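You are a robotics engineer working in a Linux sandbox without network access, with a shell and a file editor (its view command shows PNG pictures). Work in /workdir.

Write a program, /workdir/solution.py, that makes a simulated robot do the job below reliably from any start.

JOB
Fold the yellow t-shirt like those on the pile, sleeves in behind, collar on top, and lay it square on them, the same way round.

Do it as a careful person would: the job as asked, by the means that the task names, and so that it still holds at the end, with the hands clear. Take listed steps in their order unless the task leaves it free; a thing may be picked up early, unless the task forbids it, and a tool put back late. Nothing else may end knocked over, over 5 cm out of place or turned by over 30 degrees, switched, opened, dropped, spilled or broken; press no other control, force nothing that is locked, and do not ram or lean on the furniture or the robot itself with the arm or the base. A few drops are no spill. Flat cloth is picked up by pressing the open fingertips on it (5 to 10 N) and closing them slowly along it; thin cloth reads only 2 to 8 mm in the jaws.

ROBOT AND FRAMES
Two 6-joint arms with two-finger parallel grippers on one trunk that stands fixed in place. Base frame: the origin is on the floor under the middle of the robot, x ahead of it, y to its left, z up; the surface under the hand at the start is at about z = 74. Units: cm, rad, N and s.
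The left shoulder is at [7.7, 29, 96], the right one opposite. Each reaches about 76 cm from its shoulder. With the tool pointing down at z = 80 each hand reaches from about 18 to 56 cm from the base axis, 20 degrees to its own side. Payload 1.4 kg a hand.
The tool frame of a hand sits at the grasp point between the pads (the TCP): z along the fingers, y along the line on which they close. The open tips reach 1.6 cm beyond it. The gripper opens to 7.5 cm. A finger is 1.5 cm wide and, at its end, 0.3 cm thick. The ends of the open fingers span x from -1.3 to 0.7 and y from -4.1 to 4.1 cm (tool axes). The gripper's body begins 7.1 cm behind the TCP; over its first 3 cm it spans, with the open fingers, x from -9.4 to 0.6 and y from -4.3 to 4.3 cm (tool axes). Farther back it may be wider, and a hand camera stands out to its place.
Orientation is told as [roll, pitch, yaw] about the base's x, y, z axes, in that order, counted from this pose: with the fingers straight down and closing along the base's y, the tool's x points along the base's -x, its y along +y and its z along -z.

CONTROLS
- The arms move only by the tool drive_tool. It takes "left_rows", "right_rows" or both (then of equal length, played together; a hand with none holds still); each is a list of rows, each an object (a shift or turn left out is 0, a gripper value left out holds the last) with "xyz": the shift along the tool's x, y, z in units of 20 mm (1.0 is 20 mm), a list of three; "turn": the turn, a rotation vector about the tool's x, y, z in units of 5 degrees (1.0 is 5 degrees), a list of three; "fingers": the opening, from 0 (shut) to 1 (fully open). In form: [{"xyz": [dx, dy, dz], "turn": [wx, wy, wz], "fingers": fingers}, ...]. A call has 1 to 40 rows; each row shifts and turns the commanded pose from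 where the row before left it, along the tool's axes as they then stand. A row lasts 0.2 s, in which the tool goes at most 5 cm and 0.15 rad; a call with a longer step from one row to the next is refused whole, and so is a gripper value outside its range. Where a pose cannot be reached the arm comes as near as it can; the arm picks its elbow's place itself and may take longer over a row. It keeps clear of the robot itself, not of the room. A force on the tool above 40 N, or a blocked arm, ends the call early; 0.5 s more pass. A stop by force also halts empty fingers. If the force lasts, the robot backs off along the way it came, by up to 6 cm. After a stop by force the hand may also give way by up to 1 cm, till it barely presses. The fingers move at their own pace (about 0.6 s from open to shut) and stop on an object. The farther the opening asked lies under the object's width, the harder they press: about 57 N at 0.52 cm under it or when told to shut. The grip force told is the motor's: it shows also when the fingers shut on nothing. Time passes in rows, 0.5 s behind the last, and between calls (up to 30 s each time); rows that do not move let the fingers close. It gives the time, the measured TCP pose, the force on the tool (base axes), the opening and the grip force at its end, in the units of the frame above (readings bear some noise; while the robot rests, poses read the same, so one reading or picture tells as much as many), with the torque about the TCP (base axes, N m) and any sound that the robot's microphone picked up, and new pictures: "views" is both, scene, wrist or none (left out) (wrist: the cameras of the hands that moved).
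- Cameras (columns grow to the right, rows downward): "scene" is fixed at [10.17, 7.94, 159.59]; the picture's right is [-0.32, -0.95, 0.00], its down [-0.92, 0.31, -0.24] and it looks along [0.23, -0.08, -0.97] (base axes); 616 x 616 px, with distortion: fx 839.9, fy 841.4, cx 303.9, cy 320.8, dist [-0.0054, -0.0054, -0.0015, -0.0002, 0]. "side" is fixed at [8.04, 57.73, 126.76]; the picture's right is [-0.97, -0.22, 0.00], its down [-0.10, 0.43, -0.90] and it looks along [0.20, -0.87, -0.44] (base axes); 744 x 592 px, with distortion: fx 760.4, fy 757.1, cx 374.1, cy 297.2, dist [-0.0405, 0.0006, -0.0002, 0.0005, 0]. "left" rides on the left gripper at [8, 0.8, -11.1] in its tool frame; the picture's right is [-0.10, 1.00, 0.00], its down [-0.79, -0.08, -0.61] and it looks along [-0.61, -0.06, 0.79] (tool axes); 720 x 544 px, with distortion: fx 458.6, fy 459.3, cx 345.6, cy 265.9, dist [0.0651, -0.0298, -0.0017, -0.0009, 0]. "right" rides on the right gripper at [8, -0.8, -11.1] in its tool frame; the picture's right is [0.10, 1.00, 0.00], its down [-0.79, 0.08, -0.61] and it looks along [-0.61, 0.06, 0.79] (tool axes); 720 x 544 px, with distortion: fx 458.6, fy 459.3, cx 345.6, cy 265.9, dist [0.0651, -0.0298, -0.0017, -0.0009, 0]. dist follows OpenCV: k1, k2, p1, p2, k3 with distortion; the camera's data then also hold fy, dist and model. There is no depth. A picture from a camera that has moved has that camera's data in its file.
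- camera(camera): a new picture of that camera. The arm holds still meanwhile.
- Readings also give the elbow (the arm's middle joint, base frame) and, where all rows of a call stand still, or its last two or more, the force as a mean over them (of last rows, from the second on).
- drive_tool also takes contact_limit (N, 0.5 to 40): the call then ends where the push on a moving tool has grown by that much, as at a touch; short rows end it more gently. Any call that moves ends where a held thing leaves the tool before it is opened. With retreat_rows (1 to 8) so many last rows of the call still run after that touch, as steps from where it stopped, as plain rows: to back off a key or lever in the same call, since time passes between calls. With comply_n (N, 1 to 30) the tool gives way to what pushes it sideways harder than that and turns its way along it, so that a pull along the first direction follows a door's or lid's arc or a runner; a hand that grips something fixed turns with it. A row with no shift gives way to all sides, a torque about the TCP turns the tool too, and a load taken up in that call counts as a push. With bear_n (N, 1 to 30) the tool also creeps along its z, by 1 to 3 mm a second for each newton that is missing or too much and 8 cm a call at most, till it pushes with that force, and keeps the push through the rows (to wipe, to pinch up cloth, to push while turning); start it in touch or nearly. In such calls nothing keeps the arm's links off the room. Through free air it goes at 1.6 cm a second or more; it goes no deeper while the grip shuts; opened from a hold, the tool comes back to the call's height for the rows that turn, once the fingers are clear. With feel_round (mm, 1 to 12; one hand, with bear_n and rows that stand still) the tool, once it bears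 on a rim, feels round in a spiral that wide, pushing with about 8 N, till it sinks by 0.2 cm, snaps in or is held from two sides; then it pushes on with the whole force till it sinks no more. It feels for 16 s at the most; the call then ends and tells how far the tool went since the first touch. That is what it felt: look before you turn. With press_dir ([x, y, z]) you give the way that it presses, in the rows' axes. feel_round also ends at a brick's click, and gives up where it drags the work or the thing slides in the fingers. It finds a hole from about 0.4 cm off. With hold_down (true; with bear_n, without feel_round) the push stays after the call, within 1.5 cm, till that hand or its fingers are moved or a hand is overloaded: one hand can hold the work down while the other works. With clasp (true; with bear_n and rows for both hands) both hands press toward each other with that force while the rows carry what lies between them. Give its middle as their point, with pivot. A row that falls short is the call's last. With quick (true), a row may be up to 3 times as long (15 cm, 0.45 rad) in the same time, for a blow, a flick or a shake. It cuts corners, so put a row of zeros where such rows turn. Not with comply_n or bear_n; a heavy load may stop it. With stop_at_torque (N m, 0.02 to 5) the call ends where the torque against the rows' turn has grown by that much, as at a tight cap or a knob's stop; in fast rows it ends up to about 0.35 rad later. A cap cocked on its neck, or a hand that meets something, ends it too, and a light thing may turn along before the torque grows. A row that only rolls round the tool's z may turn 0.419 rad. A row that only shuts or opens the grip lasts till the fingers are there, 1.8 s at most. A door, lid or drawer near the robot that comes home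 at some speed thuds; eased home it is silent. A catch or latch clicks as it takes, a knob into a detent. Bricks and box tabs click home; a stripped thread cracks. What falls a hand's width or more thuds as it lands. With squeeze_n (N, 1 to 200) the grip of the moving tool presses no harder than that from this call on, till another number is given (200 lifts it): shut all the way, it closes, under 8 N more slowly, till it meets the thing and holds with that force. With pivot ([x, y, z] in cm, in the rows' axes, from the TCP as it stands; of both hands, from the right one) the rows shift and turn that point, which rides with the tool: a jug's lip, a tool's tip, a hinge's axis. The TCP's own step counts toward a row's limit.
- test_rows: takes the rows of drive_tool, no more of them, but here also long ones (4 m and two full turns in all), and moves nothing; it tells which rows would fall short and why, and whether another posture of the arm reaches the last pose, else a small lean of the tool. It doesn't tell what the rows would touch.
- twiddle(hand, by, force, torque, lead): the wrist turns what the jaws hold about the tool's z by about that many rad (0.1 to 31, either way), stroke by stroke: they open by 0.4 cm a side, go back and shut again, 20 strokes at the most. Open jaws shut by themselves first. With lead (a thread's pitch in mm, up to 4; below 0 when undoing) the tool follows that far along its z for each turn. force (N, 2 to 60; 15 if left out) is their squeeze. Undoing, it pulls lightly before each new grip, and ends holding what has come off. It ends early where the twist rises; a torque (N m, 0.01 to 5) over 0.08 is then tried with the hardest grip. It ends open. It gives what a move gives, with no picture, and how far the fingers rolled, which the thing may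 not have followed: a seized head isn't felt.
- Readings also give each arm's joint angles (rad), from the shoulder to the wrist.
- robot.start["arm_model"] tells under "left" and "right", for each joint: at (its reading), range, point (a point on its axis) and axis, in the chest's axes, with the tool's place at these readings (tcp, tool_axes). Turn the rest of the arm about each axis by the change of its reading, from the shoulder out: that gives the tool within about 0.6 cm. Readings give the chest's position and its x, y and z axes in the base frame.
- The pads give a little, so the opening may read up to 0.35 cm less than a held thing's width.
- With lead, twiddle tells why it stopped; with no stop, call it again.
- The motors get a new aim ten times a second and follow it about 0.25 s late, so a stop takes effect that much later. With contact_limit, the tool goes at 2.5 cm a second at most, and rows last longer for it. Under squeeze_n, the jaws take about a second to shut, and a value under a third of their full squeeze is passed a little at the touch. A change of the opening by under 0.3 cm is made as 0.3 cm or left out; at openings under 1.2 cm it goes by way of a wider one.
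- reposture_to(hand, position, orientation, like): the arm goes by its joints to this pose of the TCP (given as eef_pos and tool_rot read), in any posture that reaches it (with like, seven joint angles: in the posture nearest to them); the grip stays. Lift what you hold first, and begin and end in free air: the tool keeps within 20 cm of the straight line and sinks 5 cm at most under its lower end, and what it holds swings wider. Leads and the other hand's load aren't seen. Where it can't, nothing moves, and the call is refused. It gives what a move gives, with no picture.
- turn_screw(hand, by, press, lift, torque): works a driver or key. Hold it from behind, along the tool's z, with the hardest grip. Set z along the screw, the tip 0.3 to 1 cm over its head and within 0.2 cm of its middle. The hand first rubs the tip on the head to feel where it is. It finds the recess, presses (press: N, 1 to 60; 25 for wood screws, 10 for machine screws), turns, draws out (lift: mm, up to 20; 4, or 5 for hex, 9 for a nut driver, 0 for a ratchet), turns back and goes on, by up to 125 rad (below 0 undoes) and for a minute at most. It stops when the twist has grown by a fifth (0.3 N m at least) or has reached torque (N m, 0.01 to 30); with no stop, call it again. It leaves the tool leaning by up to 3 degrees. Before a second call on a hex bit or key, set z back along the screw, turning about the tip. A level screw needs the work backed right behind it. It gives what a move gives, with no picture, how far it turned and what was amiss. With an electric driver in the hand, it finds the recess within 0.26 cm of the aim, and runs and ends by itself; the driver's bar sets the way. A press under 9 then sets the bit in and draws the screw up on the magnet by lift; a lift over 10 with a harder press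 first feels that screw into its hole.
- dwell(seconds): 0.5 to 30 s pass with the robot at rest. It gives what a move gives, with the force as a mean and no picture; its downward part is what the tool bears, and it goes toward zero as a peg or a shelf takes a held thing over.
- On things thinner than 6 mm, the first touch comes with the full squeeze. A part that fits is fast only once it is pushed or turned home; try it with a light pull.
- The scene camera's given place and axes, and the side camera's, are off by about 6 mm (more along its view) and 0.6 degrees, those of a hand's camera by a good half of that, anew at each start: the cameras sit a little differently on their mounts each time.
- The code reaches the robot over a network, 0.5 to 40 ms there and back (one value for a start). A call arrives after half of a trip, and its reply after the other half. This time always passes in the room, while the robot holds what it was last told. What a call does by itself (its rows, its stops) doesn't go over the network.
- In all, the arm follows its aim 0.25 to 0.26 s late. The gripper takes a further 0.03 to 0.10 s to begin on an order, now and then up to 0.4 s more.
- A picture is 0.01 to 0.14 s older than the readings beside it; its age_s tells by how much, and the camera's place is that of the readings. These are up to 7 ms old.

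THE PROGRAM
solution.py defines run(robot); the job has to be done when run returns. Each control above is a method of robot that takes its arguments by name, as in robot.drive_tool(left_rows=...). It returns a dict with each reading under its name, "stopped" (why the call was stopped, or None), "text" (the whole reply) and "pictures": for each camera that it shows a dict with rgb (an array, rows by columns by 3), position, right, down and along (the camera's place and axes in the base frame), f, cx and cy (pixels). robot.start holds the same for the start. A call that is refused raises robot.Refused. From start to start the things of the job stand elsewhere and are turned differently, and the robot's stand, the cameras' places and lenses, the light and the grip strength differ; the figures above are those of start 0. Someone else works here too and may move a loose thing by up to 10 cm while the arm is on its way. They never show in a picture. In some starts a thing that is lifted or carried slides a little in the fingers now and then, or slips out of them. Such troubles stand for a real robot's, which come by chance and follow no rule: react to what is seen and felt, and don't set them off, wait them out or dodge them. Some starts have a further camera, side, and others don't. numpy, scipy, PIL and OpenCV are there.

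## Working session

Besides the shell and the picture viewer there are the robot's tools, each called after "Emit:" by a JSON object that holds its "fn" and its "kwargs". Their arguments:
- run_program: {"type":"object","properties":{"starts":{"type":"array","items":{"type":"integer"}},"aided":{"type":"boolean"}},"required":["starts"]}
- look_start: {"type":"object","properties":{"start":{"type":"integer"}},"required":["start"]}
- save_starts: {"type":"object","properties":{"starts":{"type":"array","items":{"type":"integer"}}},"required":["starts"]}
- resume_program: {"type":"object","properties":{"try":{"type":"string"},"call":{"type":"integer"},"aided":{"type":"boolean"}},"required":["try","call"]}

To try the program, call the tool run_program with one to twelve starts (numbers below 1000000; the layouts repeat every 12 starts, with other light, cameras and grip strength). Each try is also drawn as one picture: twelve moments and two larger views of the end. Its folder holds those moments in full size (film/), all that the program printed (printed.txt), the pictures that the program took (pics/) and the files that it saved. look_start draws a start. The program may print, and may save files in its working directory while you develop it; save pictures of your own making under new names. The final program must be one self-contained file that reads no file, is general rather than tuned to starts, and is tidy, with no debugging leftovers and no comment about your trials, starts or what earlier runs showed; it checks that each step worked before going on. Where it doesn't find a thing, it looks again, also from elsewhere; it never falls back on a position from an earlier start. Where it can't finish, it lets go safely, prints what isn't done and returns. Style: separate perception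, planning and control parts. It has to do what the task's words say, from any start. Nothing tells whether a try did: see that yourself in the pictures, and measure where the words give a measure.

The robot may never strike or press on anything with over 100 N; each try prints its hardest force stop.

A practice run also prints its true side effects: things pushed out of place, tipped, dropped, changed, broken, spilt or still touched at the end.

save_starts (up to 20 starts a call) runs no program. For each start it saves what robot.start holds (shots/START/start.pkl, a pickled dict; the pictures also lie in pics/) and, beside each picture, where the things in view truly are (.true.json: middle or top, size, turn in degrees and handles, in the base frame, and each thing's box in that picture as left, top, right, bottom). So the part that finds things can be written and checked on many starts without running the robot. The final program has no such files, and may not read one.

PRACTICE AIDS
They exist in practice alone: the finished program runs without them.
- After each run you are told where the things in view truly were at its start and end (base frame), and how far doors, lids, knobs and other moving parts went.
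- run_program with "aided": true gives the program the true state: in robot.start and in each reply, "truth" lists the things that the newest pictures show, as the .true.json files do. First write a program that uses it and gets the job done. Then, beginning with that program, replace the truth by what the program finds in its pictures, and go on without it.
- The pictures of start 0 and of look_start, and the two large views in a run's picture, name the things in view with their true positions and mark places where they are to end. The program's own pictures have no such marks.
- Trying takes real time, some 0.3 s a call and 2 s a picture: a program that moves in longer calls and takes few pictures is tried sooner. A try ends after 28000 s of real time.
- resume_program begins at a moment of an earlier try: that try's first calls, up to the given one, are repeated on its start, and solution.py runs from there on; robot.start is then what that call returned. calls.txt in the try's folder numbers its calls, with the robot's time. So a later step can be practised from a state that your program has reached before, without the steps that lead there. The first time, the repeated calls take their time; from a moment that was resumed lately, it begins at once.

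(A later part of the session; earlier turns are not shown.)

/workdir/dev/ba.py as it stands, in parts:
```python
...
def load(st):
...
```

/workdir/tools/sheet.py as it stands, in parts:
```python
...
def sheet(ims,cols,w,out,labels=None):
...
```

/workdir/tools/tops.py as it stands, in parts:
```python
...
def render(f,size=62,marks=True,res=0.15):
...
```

```bash
cd /workdir; cat exp/common.py exp/e2.py dev/devtools.py dev/fake.py tools/build.py tools/tops.py
```

```text
def setup(robot):
    S=start_of(robot); models={h:ArmModel(S,h) for h in HANDS}; room=Room(); pl=MotionPlanner(models,room); cal=Calibration(models)
    A=Arms(robot,pl,cal); E=Eyes(A,room); Hd=Hands(A,E)
    st=resume(A)
    if st:
        room.seen=st['seen']; room.update(); return A,E,Hd,room
    for k,p in S['pictures'].items(): room.add(View(k,p))
    room.update()
    c=np.array(truth(A)['centre'][:2]); views=E.calibrate(c)
    for h in HANDS[::-1]: views.append(E.look(h,above([42,38*SIDE[h]],0),45,(0.5*SIDE[h],0,0)))
    room.seen[:]=False
    for v in views: room.add(v)
    room.update(); save_state(errors=cal.errors,seen=room.seen)
    cv2.imwrite('room.png',cv2.resize(np.dstack([(room.heights-74)*3,room.margin*10+50,room.seen[1]*255]).clip(0,255).astype(np.uint8)[::-1,::-1],None,fx=3,fy=3,interpolation=0))
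    return A,E,Hd,room
def near_x(room,y):
    xs=np.arange(24,50.); return xs[np.argmax(room.clearance(np.c_[xs,xs*0+y])>3)]
def stretch(A,maxgap=50,limit=7):
    for k in range(4):
        a,b=A.told['left'][0],A.told['right'][0]; u=unit(a-b); d=(maxgap-length(a-b))/2
        if d<0.3: break
        t=A.shift({'left':u*d,'right':-u*d},speed=0.5,contact_limit=limit)
        T=(A.force('right')-A.force('left'))@u/2; log('  tension',round(T,1))
        if not t or T>6: break
    A.shift({'left':-u*0.5,'right':u*0.5}); g=length(A.told['left'][0]-A.told['right'][0]); log('  GAP',round(g,1)); return g
def side(A):
    try: A.robot.camera(camera='side')
    except Exception: pass
def run(robot):
    import traceback
    try: main(robot)
    except Exception: log(traceback.format_exc()[-900:]); print('EXC')
def tip_pinch(top,d,inset=1.5,opening=4.0,origin=None):
    o=top.grid.outline(top.cloth()); d=unit(d); p=o[(o@d).argmax()]
    P=top.grid.points()[top.cloth()]; n=unit(p-P[length(P-p)<3.5].mean(0))
    return Pinch(p-inset*n,heading(n),opening,0.5)
def two_lay(A,Hd,top,pin,centre,xn,height,far=None,maxgap=50):
    Hd.pinch(top,pin)
    yaw={h:yaw_and_lean(A.told[h][1])[0] for h in HANDS}; u=A.told['left'][0]-A.told['right'][0]; g=length(u); tw=wrap(np.pi/2-heading(u))
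    def at(x,z,g): return {h:Goal(above([x,centre+SIDE[h]*g/2],z),yaw=yaw[h]+tw) for h in HANDS}
    def go(*w,**k): A.move({h:[q[h] for q in w] for h in HANDS},**k)
    far=far or xn+height-6
    go({h:Goal(A.told[h][0]+4*UP,yaw=yaw[h]) for h in HANDS},at(far-4,height,g-2))
    if min(A.opening(h) for h in HANDS)<0.05: log('  MISSED')
    g=stretch(A,maxgap); side(A)
    go(at(far,height-1,g),at(xn+3,4,g),at(xn,1.2,g)); Hd.release(HANDS)
def main(robot):
    A,E,Hd,room=setup(robot); yc=13.; xn=near_x(room,yc); log('near',xn)
    top=E.survey(2.0); P=top.grid.points(); cl=top.cloth(); c=P[cl].mean(0); o=top.grid.outline(cl)
    pin=tip_pinch(top,o[length(o-c).argmax()]-c); pin.height=2.0
    near=np.array([xn+3,-3.]); D=direction(0.9)
    for k in range(4):
        h=min(HANDS,key=lambda h:A.planner.pinch_axes({h:pin})[1]-0.3*SIDE[h])
        Hd.pinch(top,{h:pin}); far=near+D*(44 if h=='left' else 34)
        A.move({h:[Goal(A.told[h][0]+12*UP),Goal(above(far,46)),Goal(above(near+3*D,4)),Goal(above(near,1.5))]}); Hd.release([h])
        top=E.survey(); pin=tip_pinch(top,D); back=tip_pinch(top,-D); L=length(pin.place-back.place); log('  LENGTH',round(L,1))
        if L>39 and k>0: break
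    two_lay(A,Hd,top,{'left':pin,'right':back},yc+2,xn+1,36,far=xn+32)
    top=E.survey(); apex=tip_pinch(top,[1,0]); ends={h:tip_pinch(top,[-0.3,SIDE[h]]) for h in HANDS}
    h=min(HANDS,key=lambda h:length(ends[h].place-apex.place)); log('  hem at',h)
    two_lay(A,Hd,top,{h:ends[h],OTHER[h]:apex},yc,xn,44,maxgap=40)
    top=E.survey()
    two_lay(A,Hd,top,{h:tip_pinch(top,[1,0.8*SIDE[h]]) for h in HANDS},yc,xn,44,maxgap=40)
    E.survey()
import json,glob,time,os,pickle,numpy as np,cv2
from scipy.spatial.transform import Rotation as _R
np.set_printoptions(precision=1,suppress=True,linewidth=250,legacy='1.25')
_log=None; _t=[time.time()]; T0=time.time(); N=[0]
def log(*a):
    global _log
    if not os.getcwd().startswith('/workdir/runs'): return print(*a)
    if _log is None: _log=open('log.txt','a')
    print(*a,file=_log,flush=True)
def truth(arms,name='yellow'):
    for t in arms.reading.get('truth',[]):
        if name in t['name']: return t
def tlog(arms):
    y=truth(arms)
    if y: log('  T',y['own_corners'],y['neck'],y['lies_open'],y['top_z']); return np.array(y['own_corners']),np.array(y['neck'])
def trace(arms,reply,hands):
    H=('left','right')
    with open('cmd.jsonl','a') as f: f.write(json.dumps({'t':arms.reading['time_s'],'p':{h:arms.read_pose(h)[0].tolist() for h in H},'sent':{h:[arms.sent[h][0].tolist(),arms.sent[h][1].tolist()] for h in H}})+'\n')
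    o=f"t={reply['time_s']} ({time.time()-_t[0]:.0f}s)"; _t[0]=time.time()
    for h in hands:
        p,R=arms.pose(h); c,C=arms.told[h]
        o+=f" {h[0]}:{p} e{p-c} {np.degrees(np.linalg.norm(_R.from_matrix(R@C.T).as_rotvec())):.1f}d F{arms.force(h).round(0)} w{arms.opening(h)}"
    ex={k[:30]:str(v)[:100] for k,v in reply.items() if k not in arms.robot.start and k not in('pictures','truth','text') and not any(w in k for w in('allow','mean','stop'))}
    log(o.replace('  ',' '),(reply['stopped'] or '')[:80].replace('the force on the tool changed by as much as was asked','touch'),ex or '')
def dump(arms,top):
    N[0]+=1; tlog(arms)
    cl=top.cloth()
    if not cl.any(): return
    c=np.argwhere(cl); lo=np.maximum(c.min(0)-60,0); hi=c.max(0)+60; sl=(slice(lo[0],hi[0]),slice(lo[1],hi[1]))
    pickle.dump(dict(low=top.grid.place(lo),step=top.grid.step,height=top.height,classes=top.classes[sl],pattern=top.pattern[sl].astype(np.float16),colours=top.colours[sl],truth=arms.reading.get('truth'),t=arms.reading['time_s']),open(f'top{N[0]:02d}.pkl','wb'))
    log('  SURVEY',N[0],'area',round(top.grid.area(cl)),'calls',sum(1 for _ in open('cmd.jsonl')))
def save_state(**k): pickle.dump(k,open('state.pkl','wb'))
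def resume(arms):
    H=('left','right'); found=None
    if arms.reading['time_s']>0:
        for f in sorted(glob.glob(f'/workdir/runs/*_start{start_no()}/cmd.jsonl')):
            for l in open(f):
                e=json.loads(l)
                if 'sent' in e and abs(e['t']-arms.reading['time_s'])<20 and all(np.abs(np.array(e['p'][h])-arms.read_pose(h)[0]).max()<0.15 for h in H):
                    arms.sent={h:(np.array(e['sent'][h][0]),np.array(e['sent'][h][1])) for h in H}; found=f
        log('resumed',found)
        st=pickle.load(open(os.path.dirname(found)+'/state.pkl','rb')); pickle.dump(st,open('state.pkl','wb'))
        arms.calibration.errors=st['errors']; arms.recalibrate(); return st
def start_of(robot):
    return robot.start if 'arm_model' in robot.start else pickle.load(open(f'/workdir/shots/{start_no() if start_no()<60 else 0}/start.pkl','rb'))
def start_no(): return int(os.getcwd().split('start')[-1].split('_')[0])
"""A stand-in robot that only follows rows, to catch errors before a run."""
import sys,os,pickle,json,glob,numpy as np,time
from scipy.spatial.transform import Rotation as R
FD=np.diag([-1.,1,-1])
class Fake:
    class Refused(Exception): pass
    def __init__(s,n):
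        s.start=pickle.load(open(f'/workdir/shots/{n}/start.pkl','rb')); s.r={k:v for k,v in s.start.items() if k not in('pictures','arm_model')}
        d=json.load(open(f'/workdir/shots/{n}/pics/000_scene.true.json')); s.start['truth']=s.r['truth']=d if isinstance(d,list) else d['things']; s.r['stopped']=None
        s.p0={h:s.pose(h) for h in('left','right')}
        from cam import Cam; import cv2
        s.world=None
        for k in ('side','left','right','scene'):
            im=Cam(s.start['pictures'][k]).ortho(74,0,100,-70,70,0.1); hsv=cv2.cvtColor(im,cv2.COLOR_RGB2HSV); ok=(hsv[...,1]>45)&(hsv[...,2]>30)
            if s.world is None: s.world=im*0+np.uint8([75,100,85]); s.world[850:]=50; s.world[:150]=150
            s.world[ok]=im[ok]
    def pose(s,h): return np.array(s.r[h+'_eef_pos']),R.from_euler('xyz',s.r[h+'_tool_rot']).as_matrix()@FD
    def drive_tool(s,**k):
        s.r['stopped']=None
        for h in('left','right'):
            p,a=s.pose(h)
            for row in k.get(h+'_rows',[]):
                assert np.linalg.norm(row['xyz'])*2<=5*(3 if k.get('quick') else 1) and np.linalg.norm(row['turn'])*0.0873<=0.15*(3 if k.get('quick') else 1),row
                p=p+a@np.array(row['xyz'])*2; a=a@R.from_rotvec(np.radians(5)*np.array(row['turn'])).as_matrix()
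                if 'fingers' in row: s.r[h+'_gripper_width']=max(0.3,7.5*row['fingers'])
                if 'contact_limit' in k and ((p+1.6*a[:,2])[2]<74.1 or len(k)>2 and np.linalg.norm(p-s.pose('left' if h=='right' else 'right')[0])>25): s.r['stopped']='as much as was asked'; break
            if 'bear_n' in k and h+'_rows' in k: p[2]=74.2-1.6*a[2,2]
            s.r[h+'_eef_pos']=p.tolist(); s.r[h+'_tool_rot']=R.from_matrix(a@FD).as_euler('xyz').tolist()
        s.r['time_s']=round(s.r['time_s']+0.5+0.2*max(len(k.get(h+'_rows',[])) for h in('left','right')),1)
        return dict(s.r)
    def camera(s,camera):
        from cam import Cam; import cv2
        pic=dict(s.start['pictures'][camera])
        if camera in s.p0:
            (p0,a0),(p,a)=s.p0[camera],s.pose(camera); T=a@a0.T
            pic['position']=p+T@(pic['position']-p0)
            for k in('right','down','along'): pic[k]=T@pic[k]
        c=Cam(pic); h,w=c.rgb.shape[:2]; uv=np.stack(np.meshgrid(np.arange(w),np.arange(h)),-1).astype(float); P=c.onplane(uv,74)
        pic['rgb']=cv2.remap(s.world,((70-P[...,1])/.1).astype(np.float32),((100-P[...,0])/.1).astype(np.float32),cv2.INTER_LINEAR)
        return {'pictures':{camera:pic},'truth':s.r['truth']}
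if __name__=='__main__':
    sys.path[:0]=['/workdir','/workdir/dev']; n=int(sys.argv[1]); d=f'/tmp/fake_start{n}'; os.system(f'rm -rf {d}; mkdir {d}'); os.chdir(d)
    import solution; t=time.time(); solution.run(Fake(n)); print('done',time.time()-t)
"""build.py dev [exp.py] | final"""
import sys,glob,re
src=''.join(open(f).read() for f in sorted(glob.glob('/workdir/src/*.py')))
if sys.argv[1]=='final':
    src=''.join(l for l in src.splitlines(True) if not l.rstrip().endswith('# DEV'))
    open('/workdir/solution.py','w').write(src)
else:
    src="import sys; sys.path.insert(0,'/workdir/dev')\nfrom devtools import *\n"+src
    open('/workdir/dev/lib.py','w').write(src)
    if len(sys.argv)>2: src+='\n\n'+open('/workdir/exp/common.py').read()+open(sys.argv[2]).read()
    if sys.argv[1]=='dev': open('/workdir/solution.py','w').write(src)
"""tops.py run [starts] : sheet of surveys, one row per start"""
import sys,glob,pickle,cv2,numpy as np,re,os
sys.path.insert(0,'/workdir/tools'); from sheet import sheet
def render(f,size=62,marks=True,res=0.15):
    d=pickle.load(open(f,'rb')); im=d['colours']; st=d['step']; n=int(size/st)
    c=np.argwhere(d['classes']==3); ctr=(c.min(0)+c.max(0))//2 if len(c) else np.array(im.shape[:2])//2
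    P=np.pad(im,((n,n),(n,n),(0,0))); lo=ctr-n//2; o=P[lo[0]+n:lo[0]+2*n,lo[1]+n:lo[1]+2*n][::-1,::-1,::-1].copy(); low=d['low']+lo*st
    o=np.clip(o*(150/max(np.percentile(o[...,2],90),60)),0,255).astype(np.uint8)
    px=lambda p:(int(n-1-(p[1]-low[1])/st),int(n-1-(p[0]-low[0])/st))
    for v in range(-60,100,10):
        cv2.putText(o,str(v),(px([0,v])[0]-8,n-3),0,0.35,(255,255,255)); cv2.putText(o,str(v),(0,px([v,0])[1]+3),0,0.35,(255,255,255))
    y=[t for t in (d['truth'] or []) if 'yellow' in t['name']]; lab=''
    if y and marks:
        for p,col in zip(y[0]['own_corners']+[y[0]['neck']],[(0,0,255)]*2+[(255,0,0)]*2+[(255,255,255)]): cv2.circle(o,px(p),4,col,1 if p[2]<74.35 else 2)
        lab=str(y[0]['lies_open'])
    for p in d.get('marks',[]): cv2.drawMarker(o,px(p),(255,0,255),cv2.MARKER_CROSS,10,2)
    return o,lab
if __name__=='__main__':
    run=sys.argv[1]; w=int(os.environ.get('W',250)); size=float(os.environ.get('S',56)); sel=os.environ.get('K')
    dirs=sorted(glob.glob(f'/workdir/runs/{run}_start*'),key=lambda d:int(d.split('start')[-1]))
    if len(sys.argv)>2: dirs=[d for d in dirs if d.split('start')[-1] in sys.argv[2:]]
    rows=[eval(f"sorted(glob.glob(d+'/top*.pkl'))[{sel or ':'}]") for d in dirs]; m=max(map(len,rows)); T=[];L=[]
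    cols=int(os.environ.get('C',0))
    for d,r in zip(dirs,rows):
        for k in range(len(r) if cols else m):
            if k<len(r): o,lab=render(r[k],size); T.append(o); L.append(d.split('start')[-1]+':'+r[k][-6:-4]+' '+lab)
            else: T.append(np.zeros((9,9,3),np.uint8)); L.append('')
    sheet(T,cols or m,w,'/workdir/v/a.jpg',L)
```

```bash
cd /workdir; K=1: W=250 S=58 python3 tools/tops.py 019 0 1 2 3 4; cp v/a.jpg v/b.jpg; K=1: W=250 S=58 python3 tools/tops.py 019 5 6 7 8 9; cat runs/019_start1/log.txt | cut -c1-220 | tail -70
```

```text
t=162.1 (3s) l:[28.5 44.2 99.8] e[ 0.5 0.2 -0.2] 1.9d F[-1. -1. -2.] w7.46 r:[ 28.1 -44.  99.8] e[ 0.1 -0. -0.2] 0.4d F[-2. 0. -2.] w7.5  
t=164.8 (3s) l:[37. 27.6 91.6] e[0.7 0.3 0.1] 2.0d F[-2. -1. -1.] w7.46  
t=165.5 (0s) l:[36.7 27.6 91.7] e[0.4 0.3 0.1] 1.1d F[-4. -0. -0.] w7.46  
  fill [36.3 27.2] [0.3 0.1] 0.79
t=167.5 (3s) l:[28. 36.1 91.5] e[ 0.2 0.3 -0. ] 1.2d F[1. 0. 1.] w7.46  
t=168.2 (0s) l:[28. 36.2 91.4] e[ 0.3 0.5 -0.1] 1.2d F[ 2. 1. -0.] w7.46  
  fill [27.9 35.8] [0.3 0.4] 0.61
  T [[24.2, 38.1, 74.4], [32.1, 19.4, 74.6], [22.4, -7.8, 74.1], [47.0, 27.6, 74.1]] [42.0, 4.7, 74.2] 0.68 76.9
  SURVEY 4 area 804 calls 69
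  hem at left
  pinch {'left': (array([25.6, 37. ]), 30.0, array([-10.4,  -5.9])), 'right': (array([47. , 21.2]), 71.0, array([13.5, 39.8]))} 0.69
  violation 0.03
t=175.4 (9s) l:[25.7 37.2 79.5] e[0.1 0.2 0.5] 0.6d F[-1. 0. 1.] w7.46 r:[46.8 21.1 79.1] e[-0.2 -0.1 0.1] 1.5d F[-4. -5. 1.] w7.5  
t=176.1 (1s) l:[25.8 37.2 79.4] e[0.2 0.2 0.4] 0.3d F[-0. -1. 1.] w7.46 r:[46.7 21.3 79.2] e[-0.3 0.1 0.2] 1.1d F[-5. -5. 0.] w7.5  
  close left [0.1 0.3] 0.46
  close right [ 0.  -1.1] 0.47
t=177.4 (3s) l:[25.2 36.6 77.4] e[-0.1 0.1 0.4] 0.7d F[-0. 1. 1.] w3.97 r:[47.1 22.5 77.2] e[-0.2 0.3 0.2] 1.0d F[-1. -2. 0.] w4.0  
t=182.8 (24s) l:[24.9 35.9 74.4] e[-0.1 -0.1 -0. ] 2.0d F[3. 0. 2.] w0.25  
t=188.1 (31s) r:[47.1 23.3 74.8] e[-0.3 1.1 0. ] 3.1d F[-4. -6. 7.] w0.4  
t=193.2 (26s) l:[ 57.8 25.9 117.4] e[-0.1 0.5 -0.5] 1.6d F[4. 0. 3.] w0.24 r:[ 57.8  1.1 116.6] e[-0.1 0.1 -0.7] 1.1d F[2. 2. 1.] w0.34  
t=196.2 (14s) l:[ 57.9 28.1 117.5] e[-0.  0. -0.3] 6.4d F[-0. -2. -1.] w0.24 r:[ 57.1 -2. 116.9] e[-0.8 -0. -0.3] 5.3d F[-4. 1. -4.] w0.34 stopped in row 12 (right hand): the force on the tool changed by as much as was  
  tension 1.4
t=197.5 (6s) l:[ 57.8 28. 117.4] e[-0.1 0. -0.4] 8.0d F[ 1. -2. 1.] w0.24 r:[ 57.  -1.9 116.9] e[-0.9 -0. -0.3] 6.6d F[-4. 1. -3.] w0.34 stopped in row 4 (right hand): the force on the tool changed by as much as was a 
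  tension 1.0
t=198.8 (6s) l:[ 57.7 27.8 117.4] e[-0.2 0.1 -0.5] 10.0d F[-2. -2. -0.] w0.24 r:[ 56.7 -1.7 116.9] e[-1.2 -0. -0.4] 7.7d F[-2. 0. -2.] w0.34 stopped in row 4 (right hand): the force on the tool changed by as much as was 
  tension 1.0
t=200.1 (7s) l:[ 57.6 27.7 117.3] e[-0.3 0.1 -0.5] 12.3d F[-2. -1. -1.] w0.24 r:[ 56.7 -2. 117. ] e[-1.2 -0. -0.2] 8.4d F[-3. 0. -3.] w0.34 stopped in row 4 (right hand): the force on the tool changed by as much as was a
  tension 0.6
t=201.1 (4s) l:[ 57.6 27.4 117.1] e[-0.3 0.2 -0.6] 2.0d F[ 1. -1. 0.] w0.24 r:[ 56.7 -1.7 117.1] e[-0.7 -0.1 -0.1] 2.0d F[-3. -1. -3.] w0.34  
  GAP 28.8
t=205.9 (28s) l:[24.2 27.6 75.1] e[ 0.2 0.2 -0.1] 0.8d F[-0. -1. 0.] w0.22 r:[23.8 -0.7 75. ] e[-0.2 0.7 -0.2] 2.6d F[1. 1. 8.] w0.34  
t=211.4 (27s) l:[24.2 27.6 75.1] e[ 0.2 0.2 -0.1] 0.9d F[0. 0. 1.] w2.52 r:[23.5 -1.2 75.1] e[-0.5 0.2 -0.1] 1.6d F[ 0. -0. 4.] w2.53  
t=212.7 (7s) l:[24.2 27.5 79.6] e[ 0.2 0.1 -0.6] 1.3d F[ 0. 0. -0.] w2.52 r:[23.5 -1. 79.6] e[-0.4 0.3 -0.5] 1.5d F[ 1. 1. -1.] w2.53  
t=216.8 (4s) l:[28.3 44.3 99.3] e[ 0.3 0.3 -0.6] 1.3d F[-2. -0. -1.] w7.5 r:[ 27.8 -44.3 99. ] e[-0.1 -0.2 -0.7] 0.4d F[-2. -1. -2.] w7.5  
t=219.8 (4s) l:[39.8 22.6 91. ] e[ 0.7 0.1 -0.2] 2.0d F[-2. 1. -0.] w7.5  
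t=220.6 (1s) l:[39.3 22.7 91.1] e[ 0.1 0.2 -0.1] 0.8d F[-4. 1. -1.] w7.5  
  fill [41.6 21.8] [0.1 0. ] 0.69
  T [[24.2, 26.8, 75.2], [44.9, 24.8, 74.2], [47.4, 1.8, 74.1], [28.0, -2.2, 74.5]] [29.9, -9.1, 74.2] 0.76 77.3
  SURVEY 5 area 936 calls 86
  pinch {'left': (array([46.5, 23.9]), -59.0, array([0., 0.])), 'right': (array([46. , -1.9]), 45.0, array([4.2, 4.2]))} 0.09
t=226.1 (6s) l:[45.5 24.5 78.8] e[-0.6 0.3 -0.1] 2.0d F[ 3. -0. -2.] w7.5 r:[46.1 -1.7 79.5] e[0.1 0.2 0.5] 1.7d F[-4. -3. 0.] w7.5  
t=226.8 (0s) l:[46. 24.3 78.8] e[-0.1 0.2 -0.2] 1.2d F[ 4. -0. -1.] w7.5 r:[46. -1.7 79.5] e[-0.  0.2 0.5] 1.2d F[-1. -1. 1.] w7.5  
  close left [-0.1  0.4] 0.8
  close right [ 0.  -0.3] 0.56
t=228.1 (3s) l:[46.7 23.5 77. ] e[-0.1 0.2 0.1] 0.7d F[-3. 1. 1.] w4.0 r:[45.6 -2. 77.5] e[-0.5 -0.1 0.5] 0.8d F[ 0. -1. 1.] w4.0  
t=232.7 (12s) l:[46.3 23.5 74. ] e[-0.5 0.2 -0. ] 0.8d F[ 2. -1. 9.] w0.25  
t=238.0 (28s) r:[45.2 -1.6 74.2] e[-0.8 0.3 0. ] 1.5d F[1. 2. 8.] w0.3  
t=241.7 (28s) l:[ 57.2 24.8 116.4] e[-0.3 0.1 -0.6] 2.0d F[ 3. -0. 3.] w0.24 r:[ 57.2  0.9 116.2] e[-0.3 -0.2 -0.6] 2.0d F[4. 2. 2.] w0.29  
t=245.2 (26s) l:[ 57.7 27.8 117.1] e[0.2 0. 0. ] 7.6d F[-2. -4. -1.] w0.25 r:[ 56.7 -2.4 117.2] e[-0.8 -0.  0.4] 6.3d F[-4. 1. -2.] w0.29 stopped in row 14 (left hand): the force on the tool changed by as much as was a 
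  tension 2.3
t=246.4 (5s) l:[ 57.7 27.3 117.1] e[0.2 0. 0. ] 9.8d F[-0. -2. -0.] w0.25 r:[ 56.4 -2.4 116.9] e[-1. -0.  0.1] 7.9d F[-4. 0. -2.] w0.29 stopped in row 3 (right hand): the force on the tool changed by as much as was a 
  tension 1.4
t=247.8 (5s) l:[ 57.6 27.2 117.1] e[0.1 0.1 0. ] 12.2d F[-1. -2. -1.] w0.25 r:[ 56.3 -2.4 117.1] e[-1.2 -0.  0.2] 9.2d F[-2. 1. -2.] w0.29 stopped in row 4 (right hand): the force on the tool changed by as much as was a 
  tension 1.4
t=249.2 (6s) l:[ 57.6 27. 117.2] e[0.1 0.1 0.1] 14.8d F[-1. -2. -1.] w0.25 r:[ 56.2 -2.7 116.6] e[-1.3 -0. -0.2] 9.7d F[-3. 1. -2.] w0.29 stopped in row 4 (right hand): the force on the tool changed by as much as was a 
  tension 1.4
t=249.9 (3s) l:[ 57.5 26.5 117.1] e[0. 0.1 0. ] 2.0d F[ 2. -1. 2.] w0.24 r:[ 56.1 -2.3 116.7] e[-0.7 -0.1 -0.1] 2.0d F[-4. 0. -2.] w0.29  
  GAP 28.7
t=254.8 (27s) l:[24.2 27.1 75.3] e[ 0.2 -0.2 0.1] 1.1d F[ 0. -0. 0.] w0.24 r:[23.2 -1. 75.2] e[-0.7 0.2 0. ] 1.8d F[0. 1. 2.] w0.28  
t=255.7 (5s) l:[24.3 27.1 75.3] e[ 0.3 -0.3 0.1] 1.2d F[-0. -0. 1.] w2.54 r:[23.1 -1.2 75.1] e[-0.7 0.1 -0.1] 1.3d F[0. 0. 0.] w2.47  
t=257.1 (6s) l:[24.6 27.3 80.1] e[ 0.6 -0.1 -0.1] 1.4d F[-1. -1. -1.] w2.54 r:[23.4 -1.1 80. ] e[-0.4 0.2 -0.2] 1.4d F[ 1. 0. -2.] w2.47  
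t=260.9 (5s) l:[28.4 44. 99.9] e[ 0.4 0. -0.1] 1.2d F[-2. -2. -1.] w7.5 r:[ 28.3 -44.5 99.2] e[ 0.2 -0.4 -0.6] 0.6d F[-2. 1. -1.] w7.49  
t=263.7 (4s) l:[37.9 24.3 91.5] e[0.5 0.3 0.3] 1.9d F[-2. 1. -1.] w7.5  
t=264.4 (0s) l:[37.6 24.3 91.6] e[0.2 0.3 0.3] 1.3d F[-3. 1. -1.] w7.5  
  fill [40.  23.5] [0.1 0.1] 0.53
t=266.4 (3s) l:[33.8 30.8 91.6] e[0.5 0.1 0.1] 1.5d F[-1. 0. -1.] w7.5  
t=267.1 (0s) l:[33.6 30.8 91.7] e[0.3 0.1 0.2] 1.1d F[-3. 1. -0.] w7.5  
  fill [33.5 30.7] [0.3 0.3] 0.78
  T [[44.0, 31.4, 74.2], [23.1, 28.3, 74.9], [26.4, 1.6, 74.8], [52.4, 7.5, 74.2]] [35.1, -5.9, 74.2] 0.8 77.6
  SURVEY 6 area 977 calls 105
```

View /workdir/v/b.jpg

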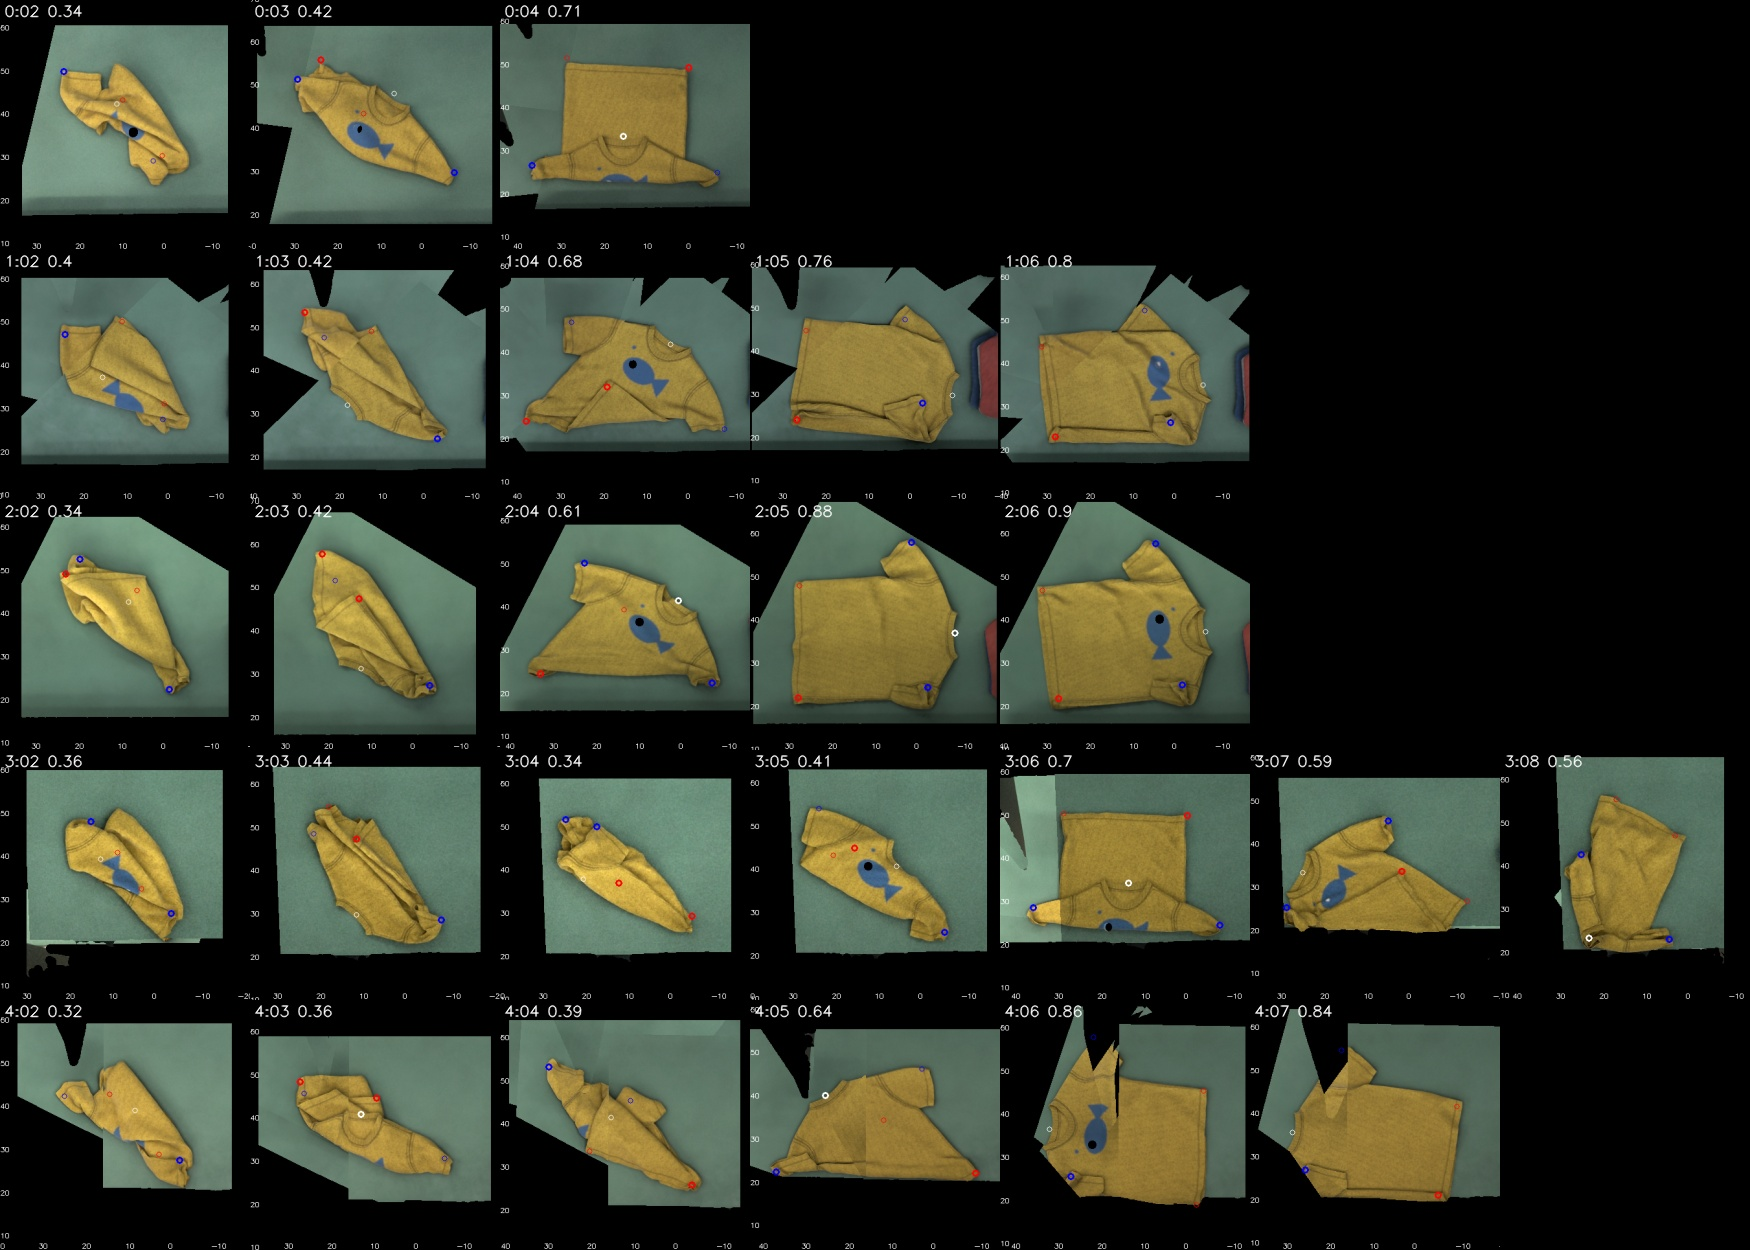

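View /workdir/v/a.jpg

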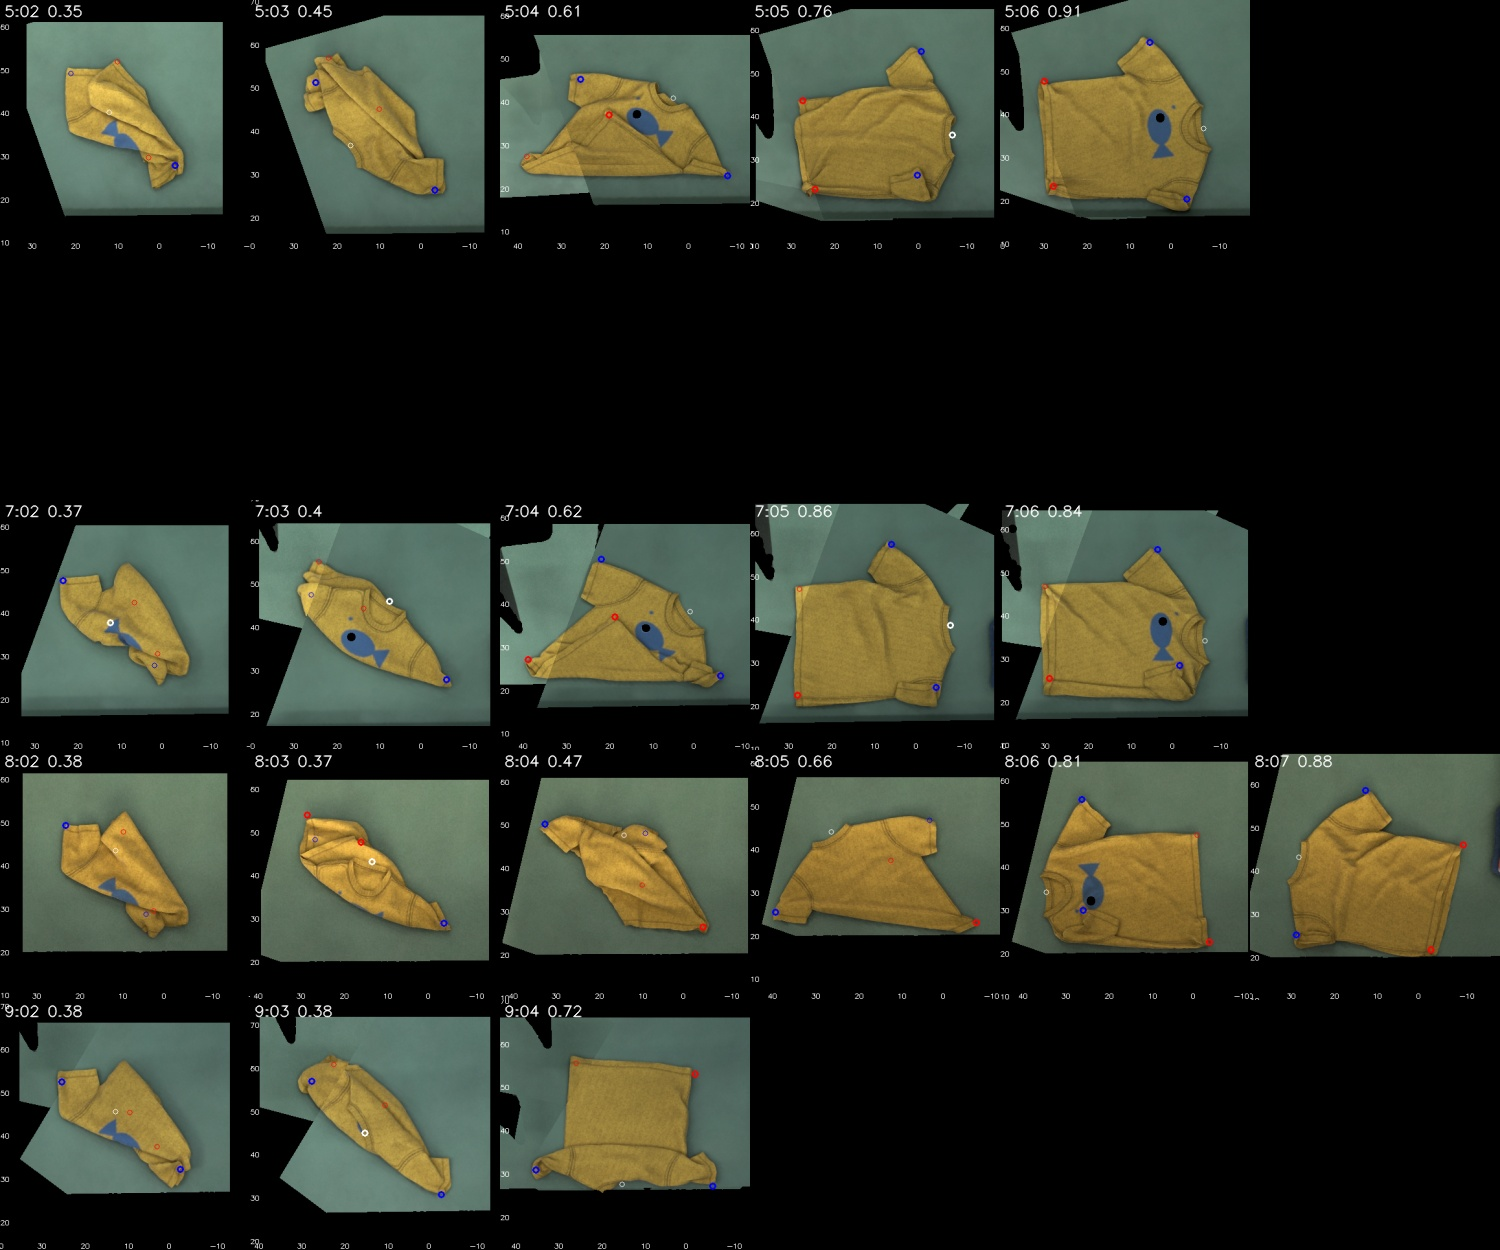

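View /workdir/start0/pics/000_scene.png

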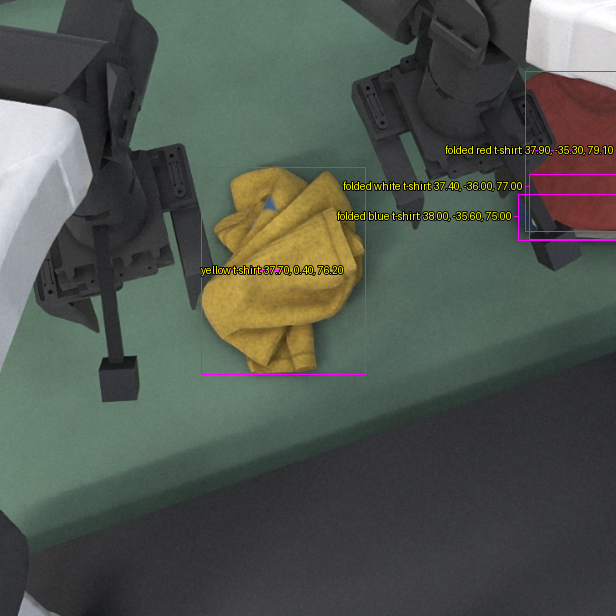

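```bash
cd /workdir; cat > /tmp/m.py <<'E'
import sys; sys.path.insert(0,'tools'); from tops import *
T=[render(f,50)[0] for f in ('runs/019_start2/top05.pkl','runs/019_start5/top06.pkl','runs/019_start0/top04.pkl','runs/019_start7/top04.pkl')]
sheet(T,2,700,'v/a.jpg',['']*4)
E
python3 /tmp/m.py; cat runs/019_start2/calls.txt | tail -45 | cut -c1-110; python3 -c "
import pickle;d=pickle.load(open('runs/019_start2/top05.pkl','rb'));print(d['truth'])"
```

```text
76 141.4 s drive_tool
77 141.4 s camera
78 145.3 s drive_tool
79 150.8 s drive_tool
80 152.1 s drive_tool
81 156.2 s drive_tool
82 156.3 s camera
83 163.5 s drive_tool
84 164.2 s drive_tool
85 164.2 s camera
86 164.3 s camera
87 165.9 s drive_tool
88 170.7 s drive_tool
89 176.0 s drive_tool
90 180.7 s drive_tool
91 182.9 s drive_tool
92 184.2 s drive_tool
93 185.5 s drive_tool
94 186.9 s drive_tool
95 187.6 s drive_tool
96 187.6 s camera
97 192.2 s drive_tool
98 197.8 s drive_tool
99 199.1 s drive_tool
100 203.5 s drive_tool
101 203.5 s camera
102 209.8 s drive_tool
103 210.5 s drive_tool
104 210.5 s camera
105 210.6 s camera
106 212.0 s drive_tool
107 217.0 s drive_tool
108 221.3 s drive_tool
109 224.8 s drive_tool
110 227.3 s drive_tool
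111 228.6 s drive_tool
112 229.9 s drive_tool
113 231.2 s drive_tool
114 231.9 s drive_tool
115 231.9 s camera
116 236.6 s drive_tool
117 237.5 s drive_tool
118 238.8 s drive_tool
119 242.7 s drive_tool
120 242.7 s camera
[{'name': 'yellow t-shirt', 'centre': [36.2, 9.0, 74.4], 'corners': [[20.9, 27.9, 74.5], [20.2, -3.1, 75.4], [56.7, 0.0, 75.4], [49.1, 27.6, 74.5]], 'top_z': 76.8, 'own_corners': [[22.0, 28.1, 74.8], [48.0, 27.7, 74.2], [58.0, 1.9, 74.6], [24.5, -1.9, 76.1]], 'lies_open': 0.88, 'neck': [37.1, -8.2, 74.4]}, {'name': 'folded red t-shirt', 'centre': [31.5, -24.2, 79.1], 'size': [18.0, 19.9, 2.0], 'yaw': -86.0, 'tilt': 0, 'foot_top_z': [78.1, 80.1]}, {'name': 'folded white t-shirt', 'centre': [31.4, -24.6, 77.0], 'size': [18.0, 19.9, 2.0], 'yaw': -85.0, 'tilt': 0, 'foot_top_z': [75.8, 78.3]}, {'name': 'folded blue t-shirt', 'centre': [32.0, -24.2, 75.0], 'size': [18.0, 19.9, 2.0], 'yaw': -88.0, 'tilt': 0, 'foot_top_z': [73.7, 76.2]}]
```

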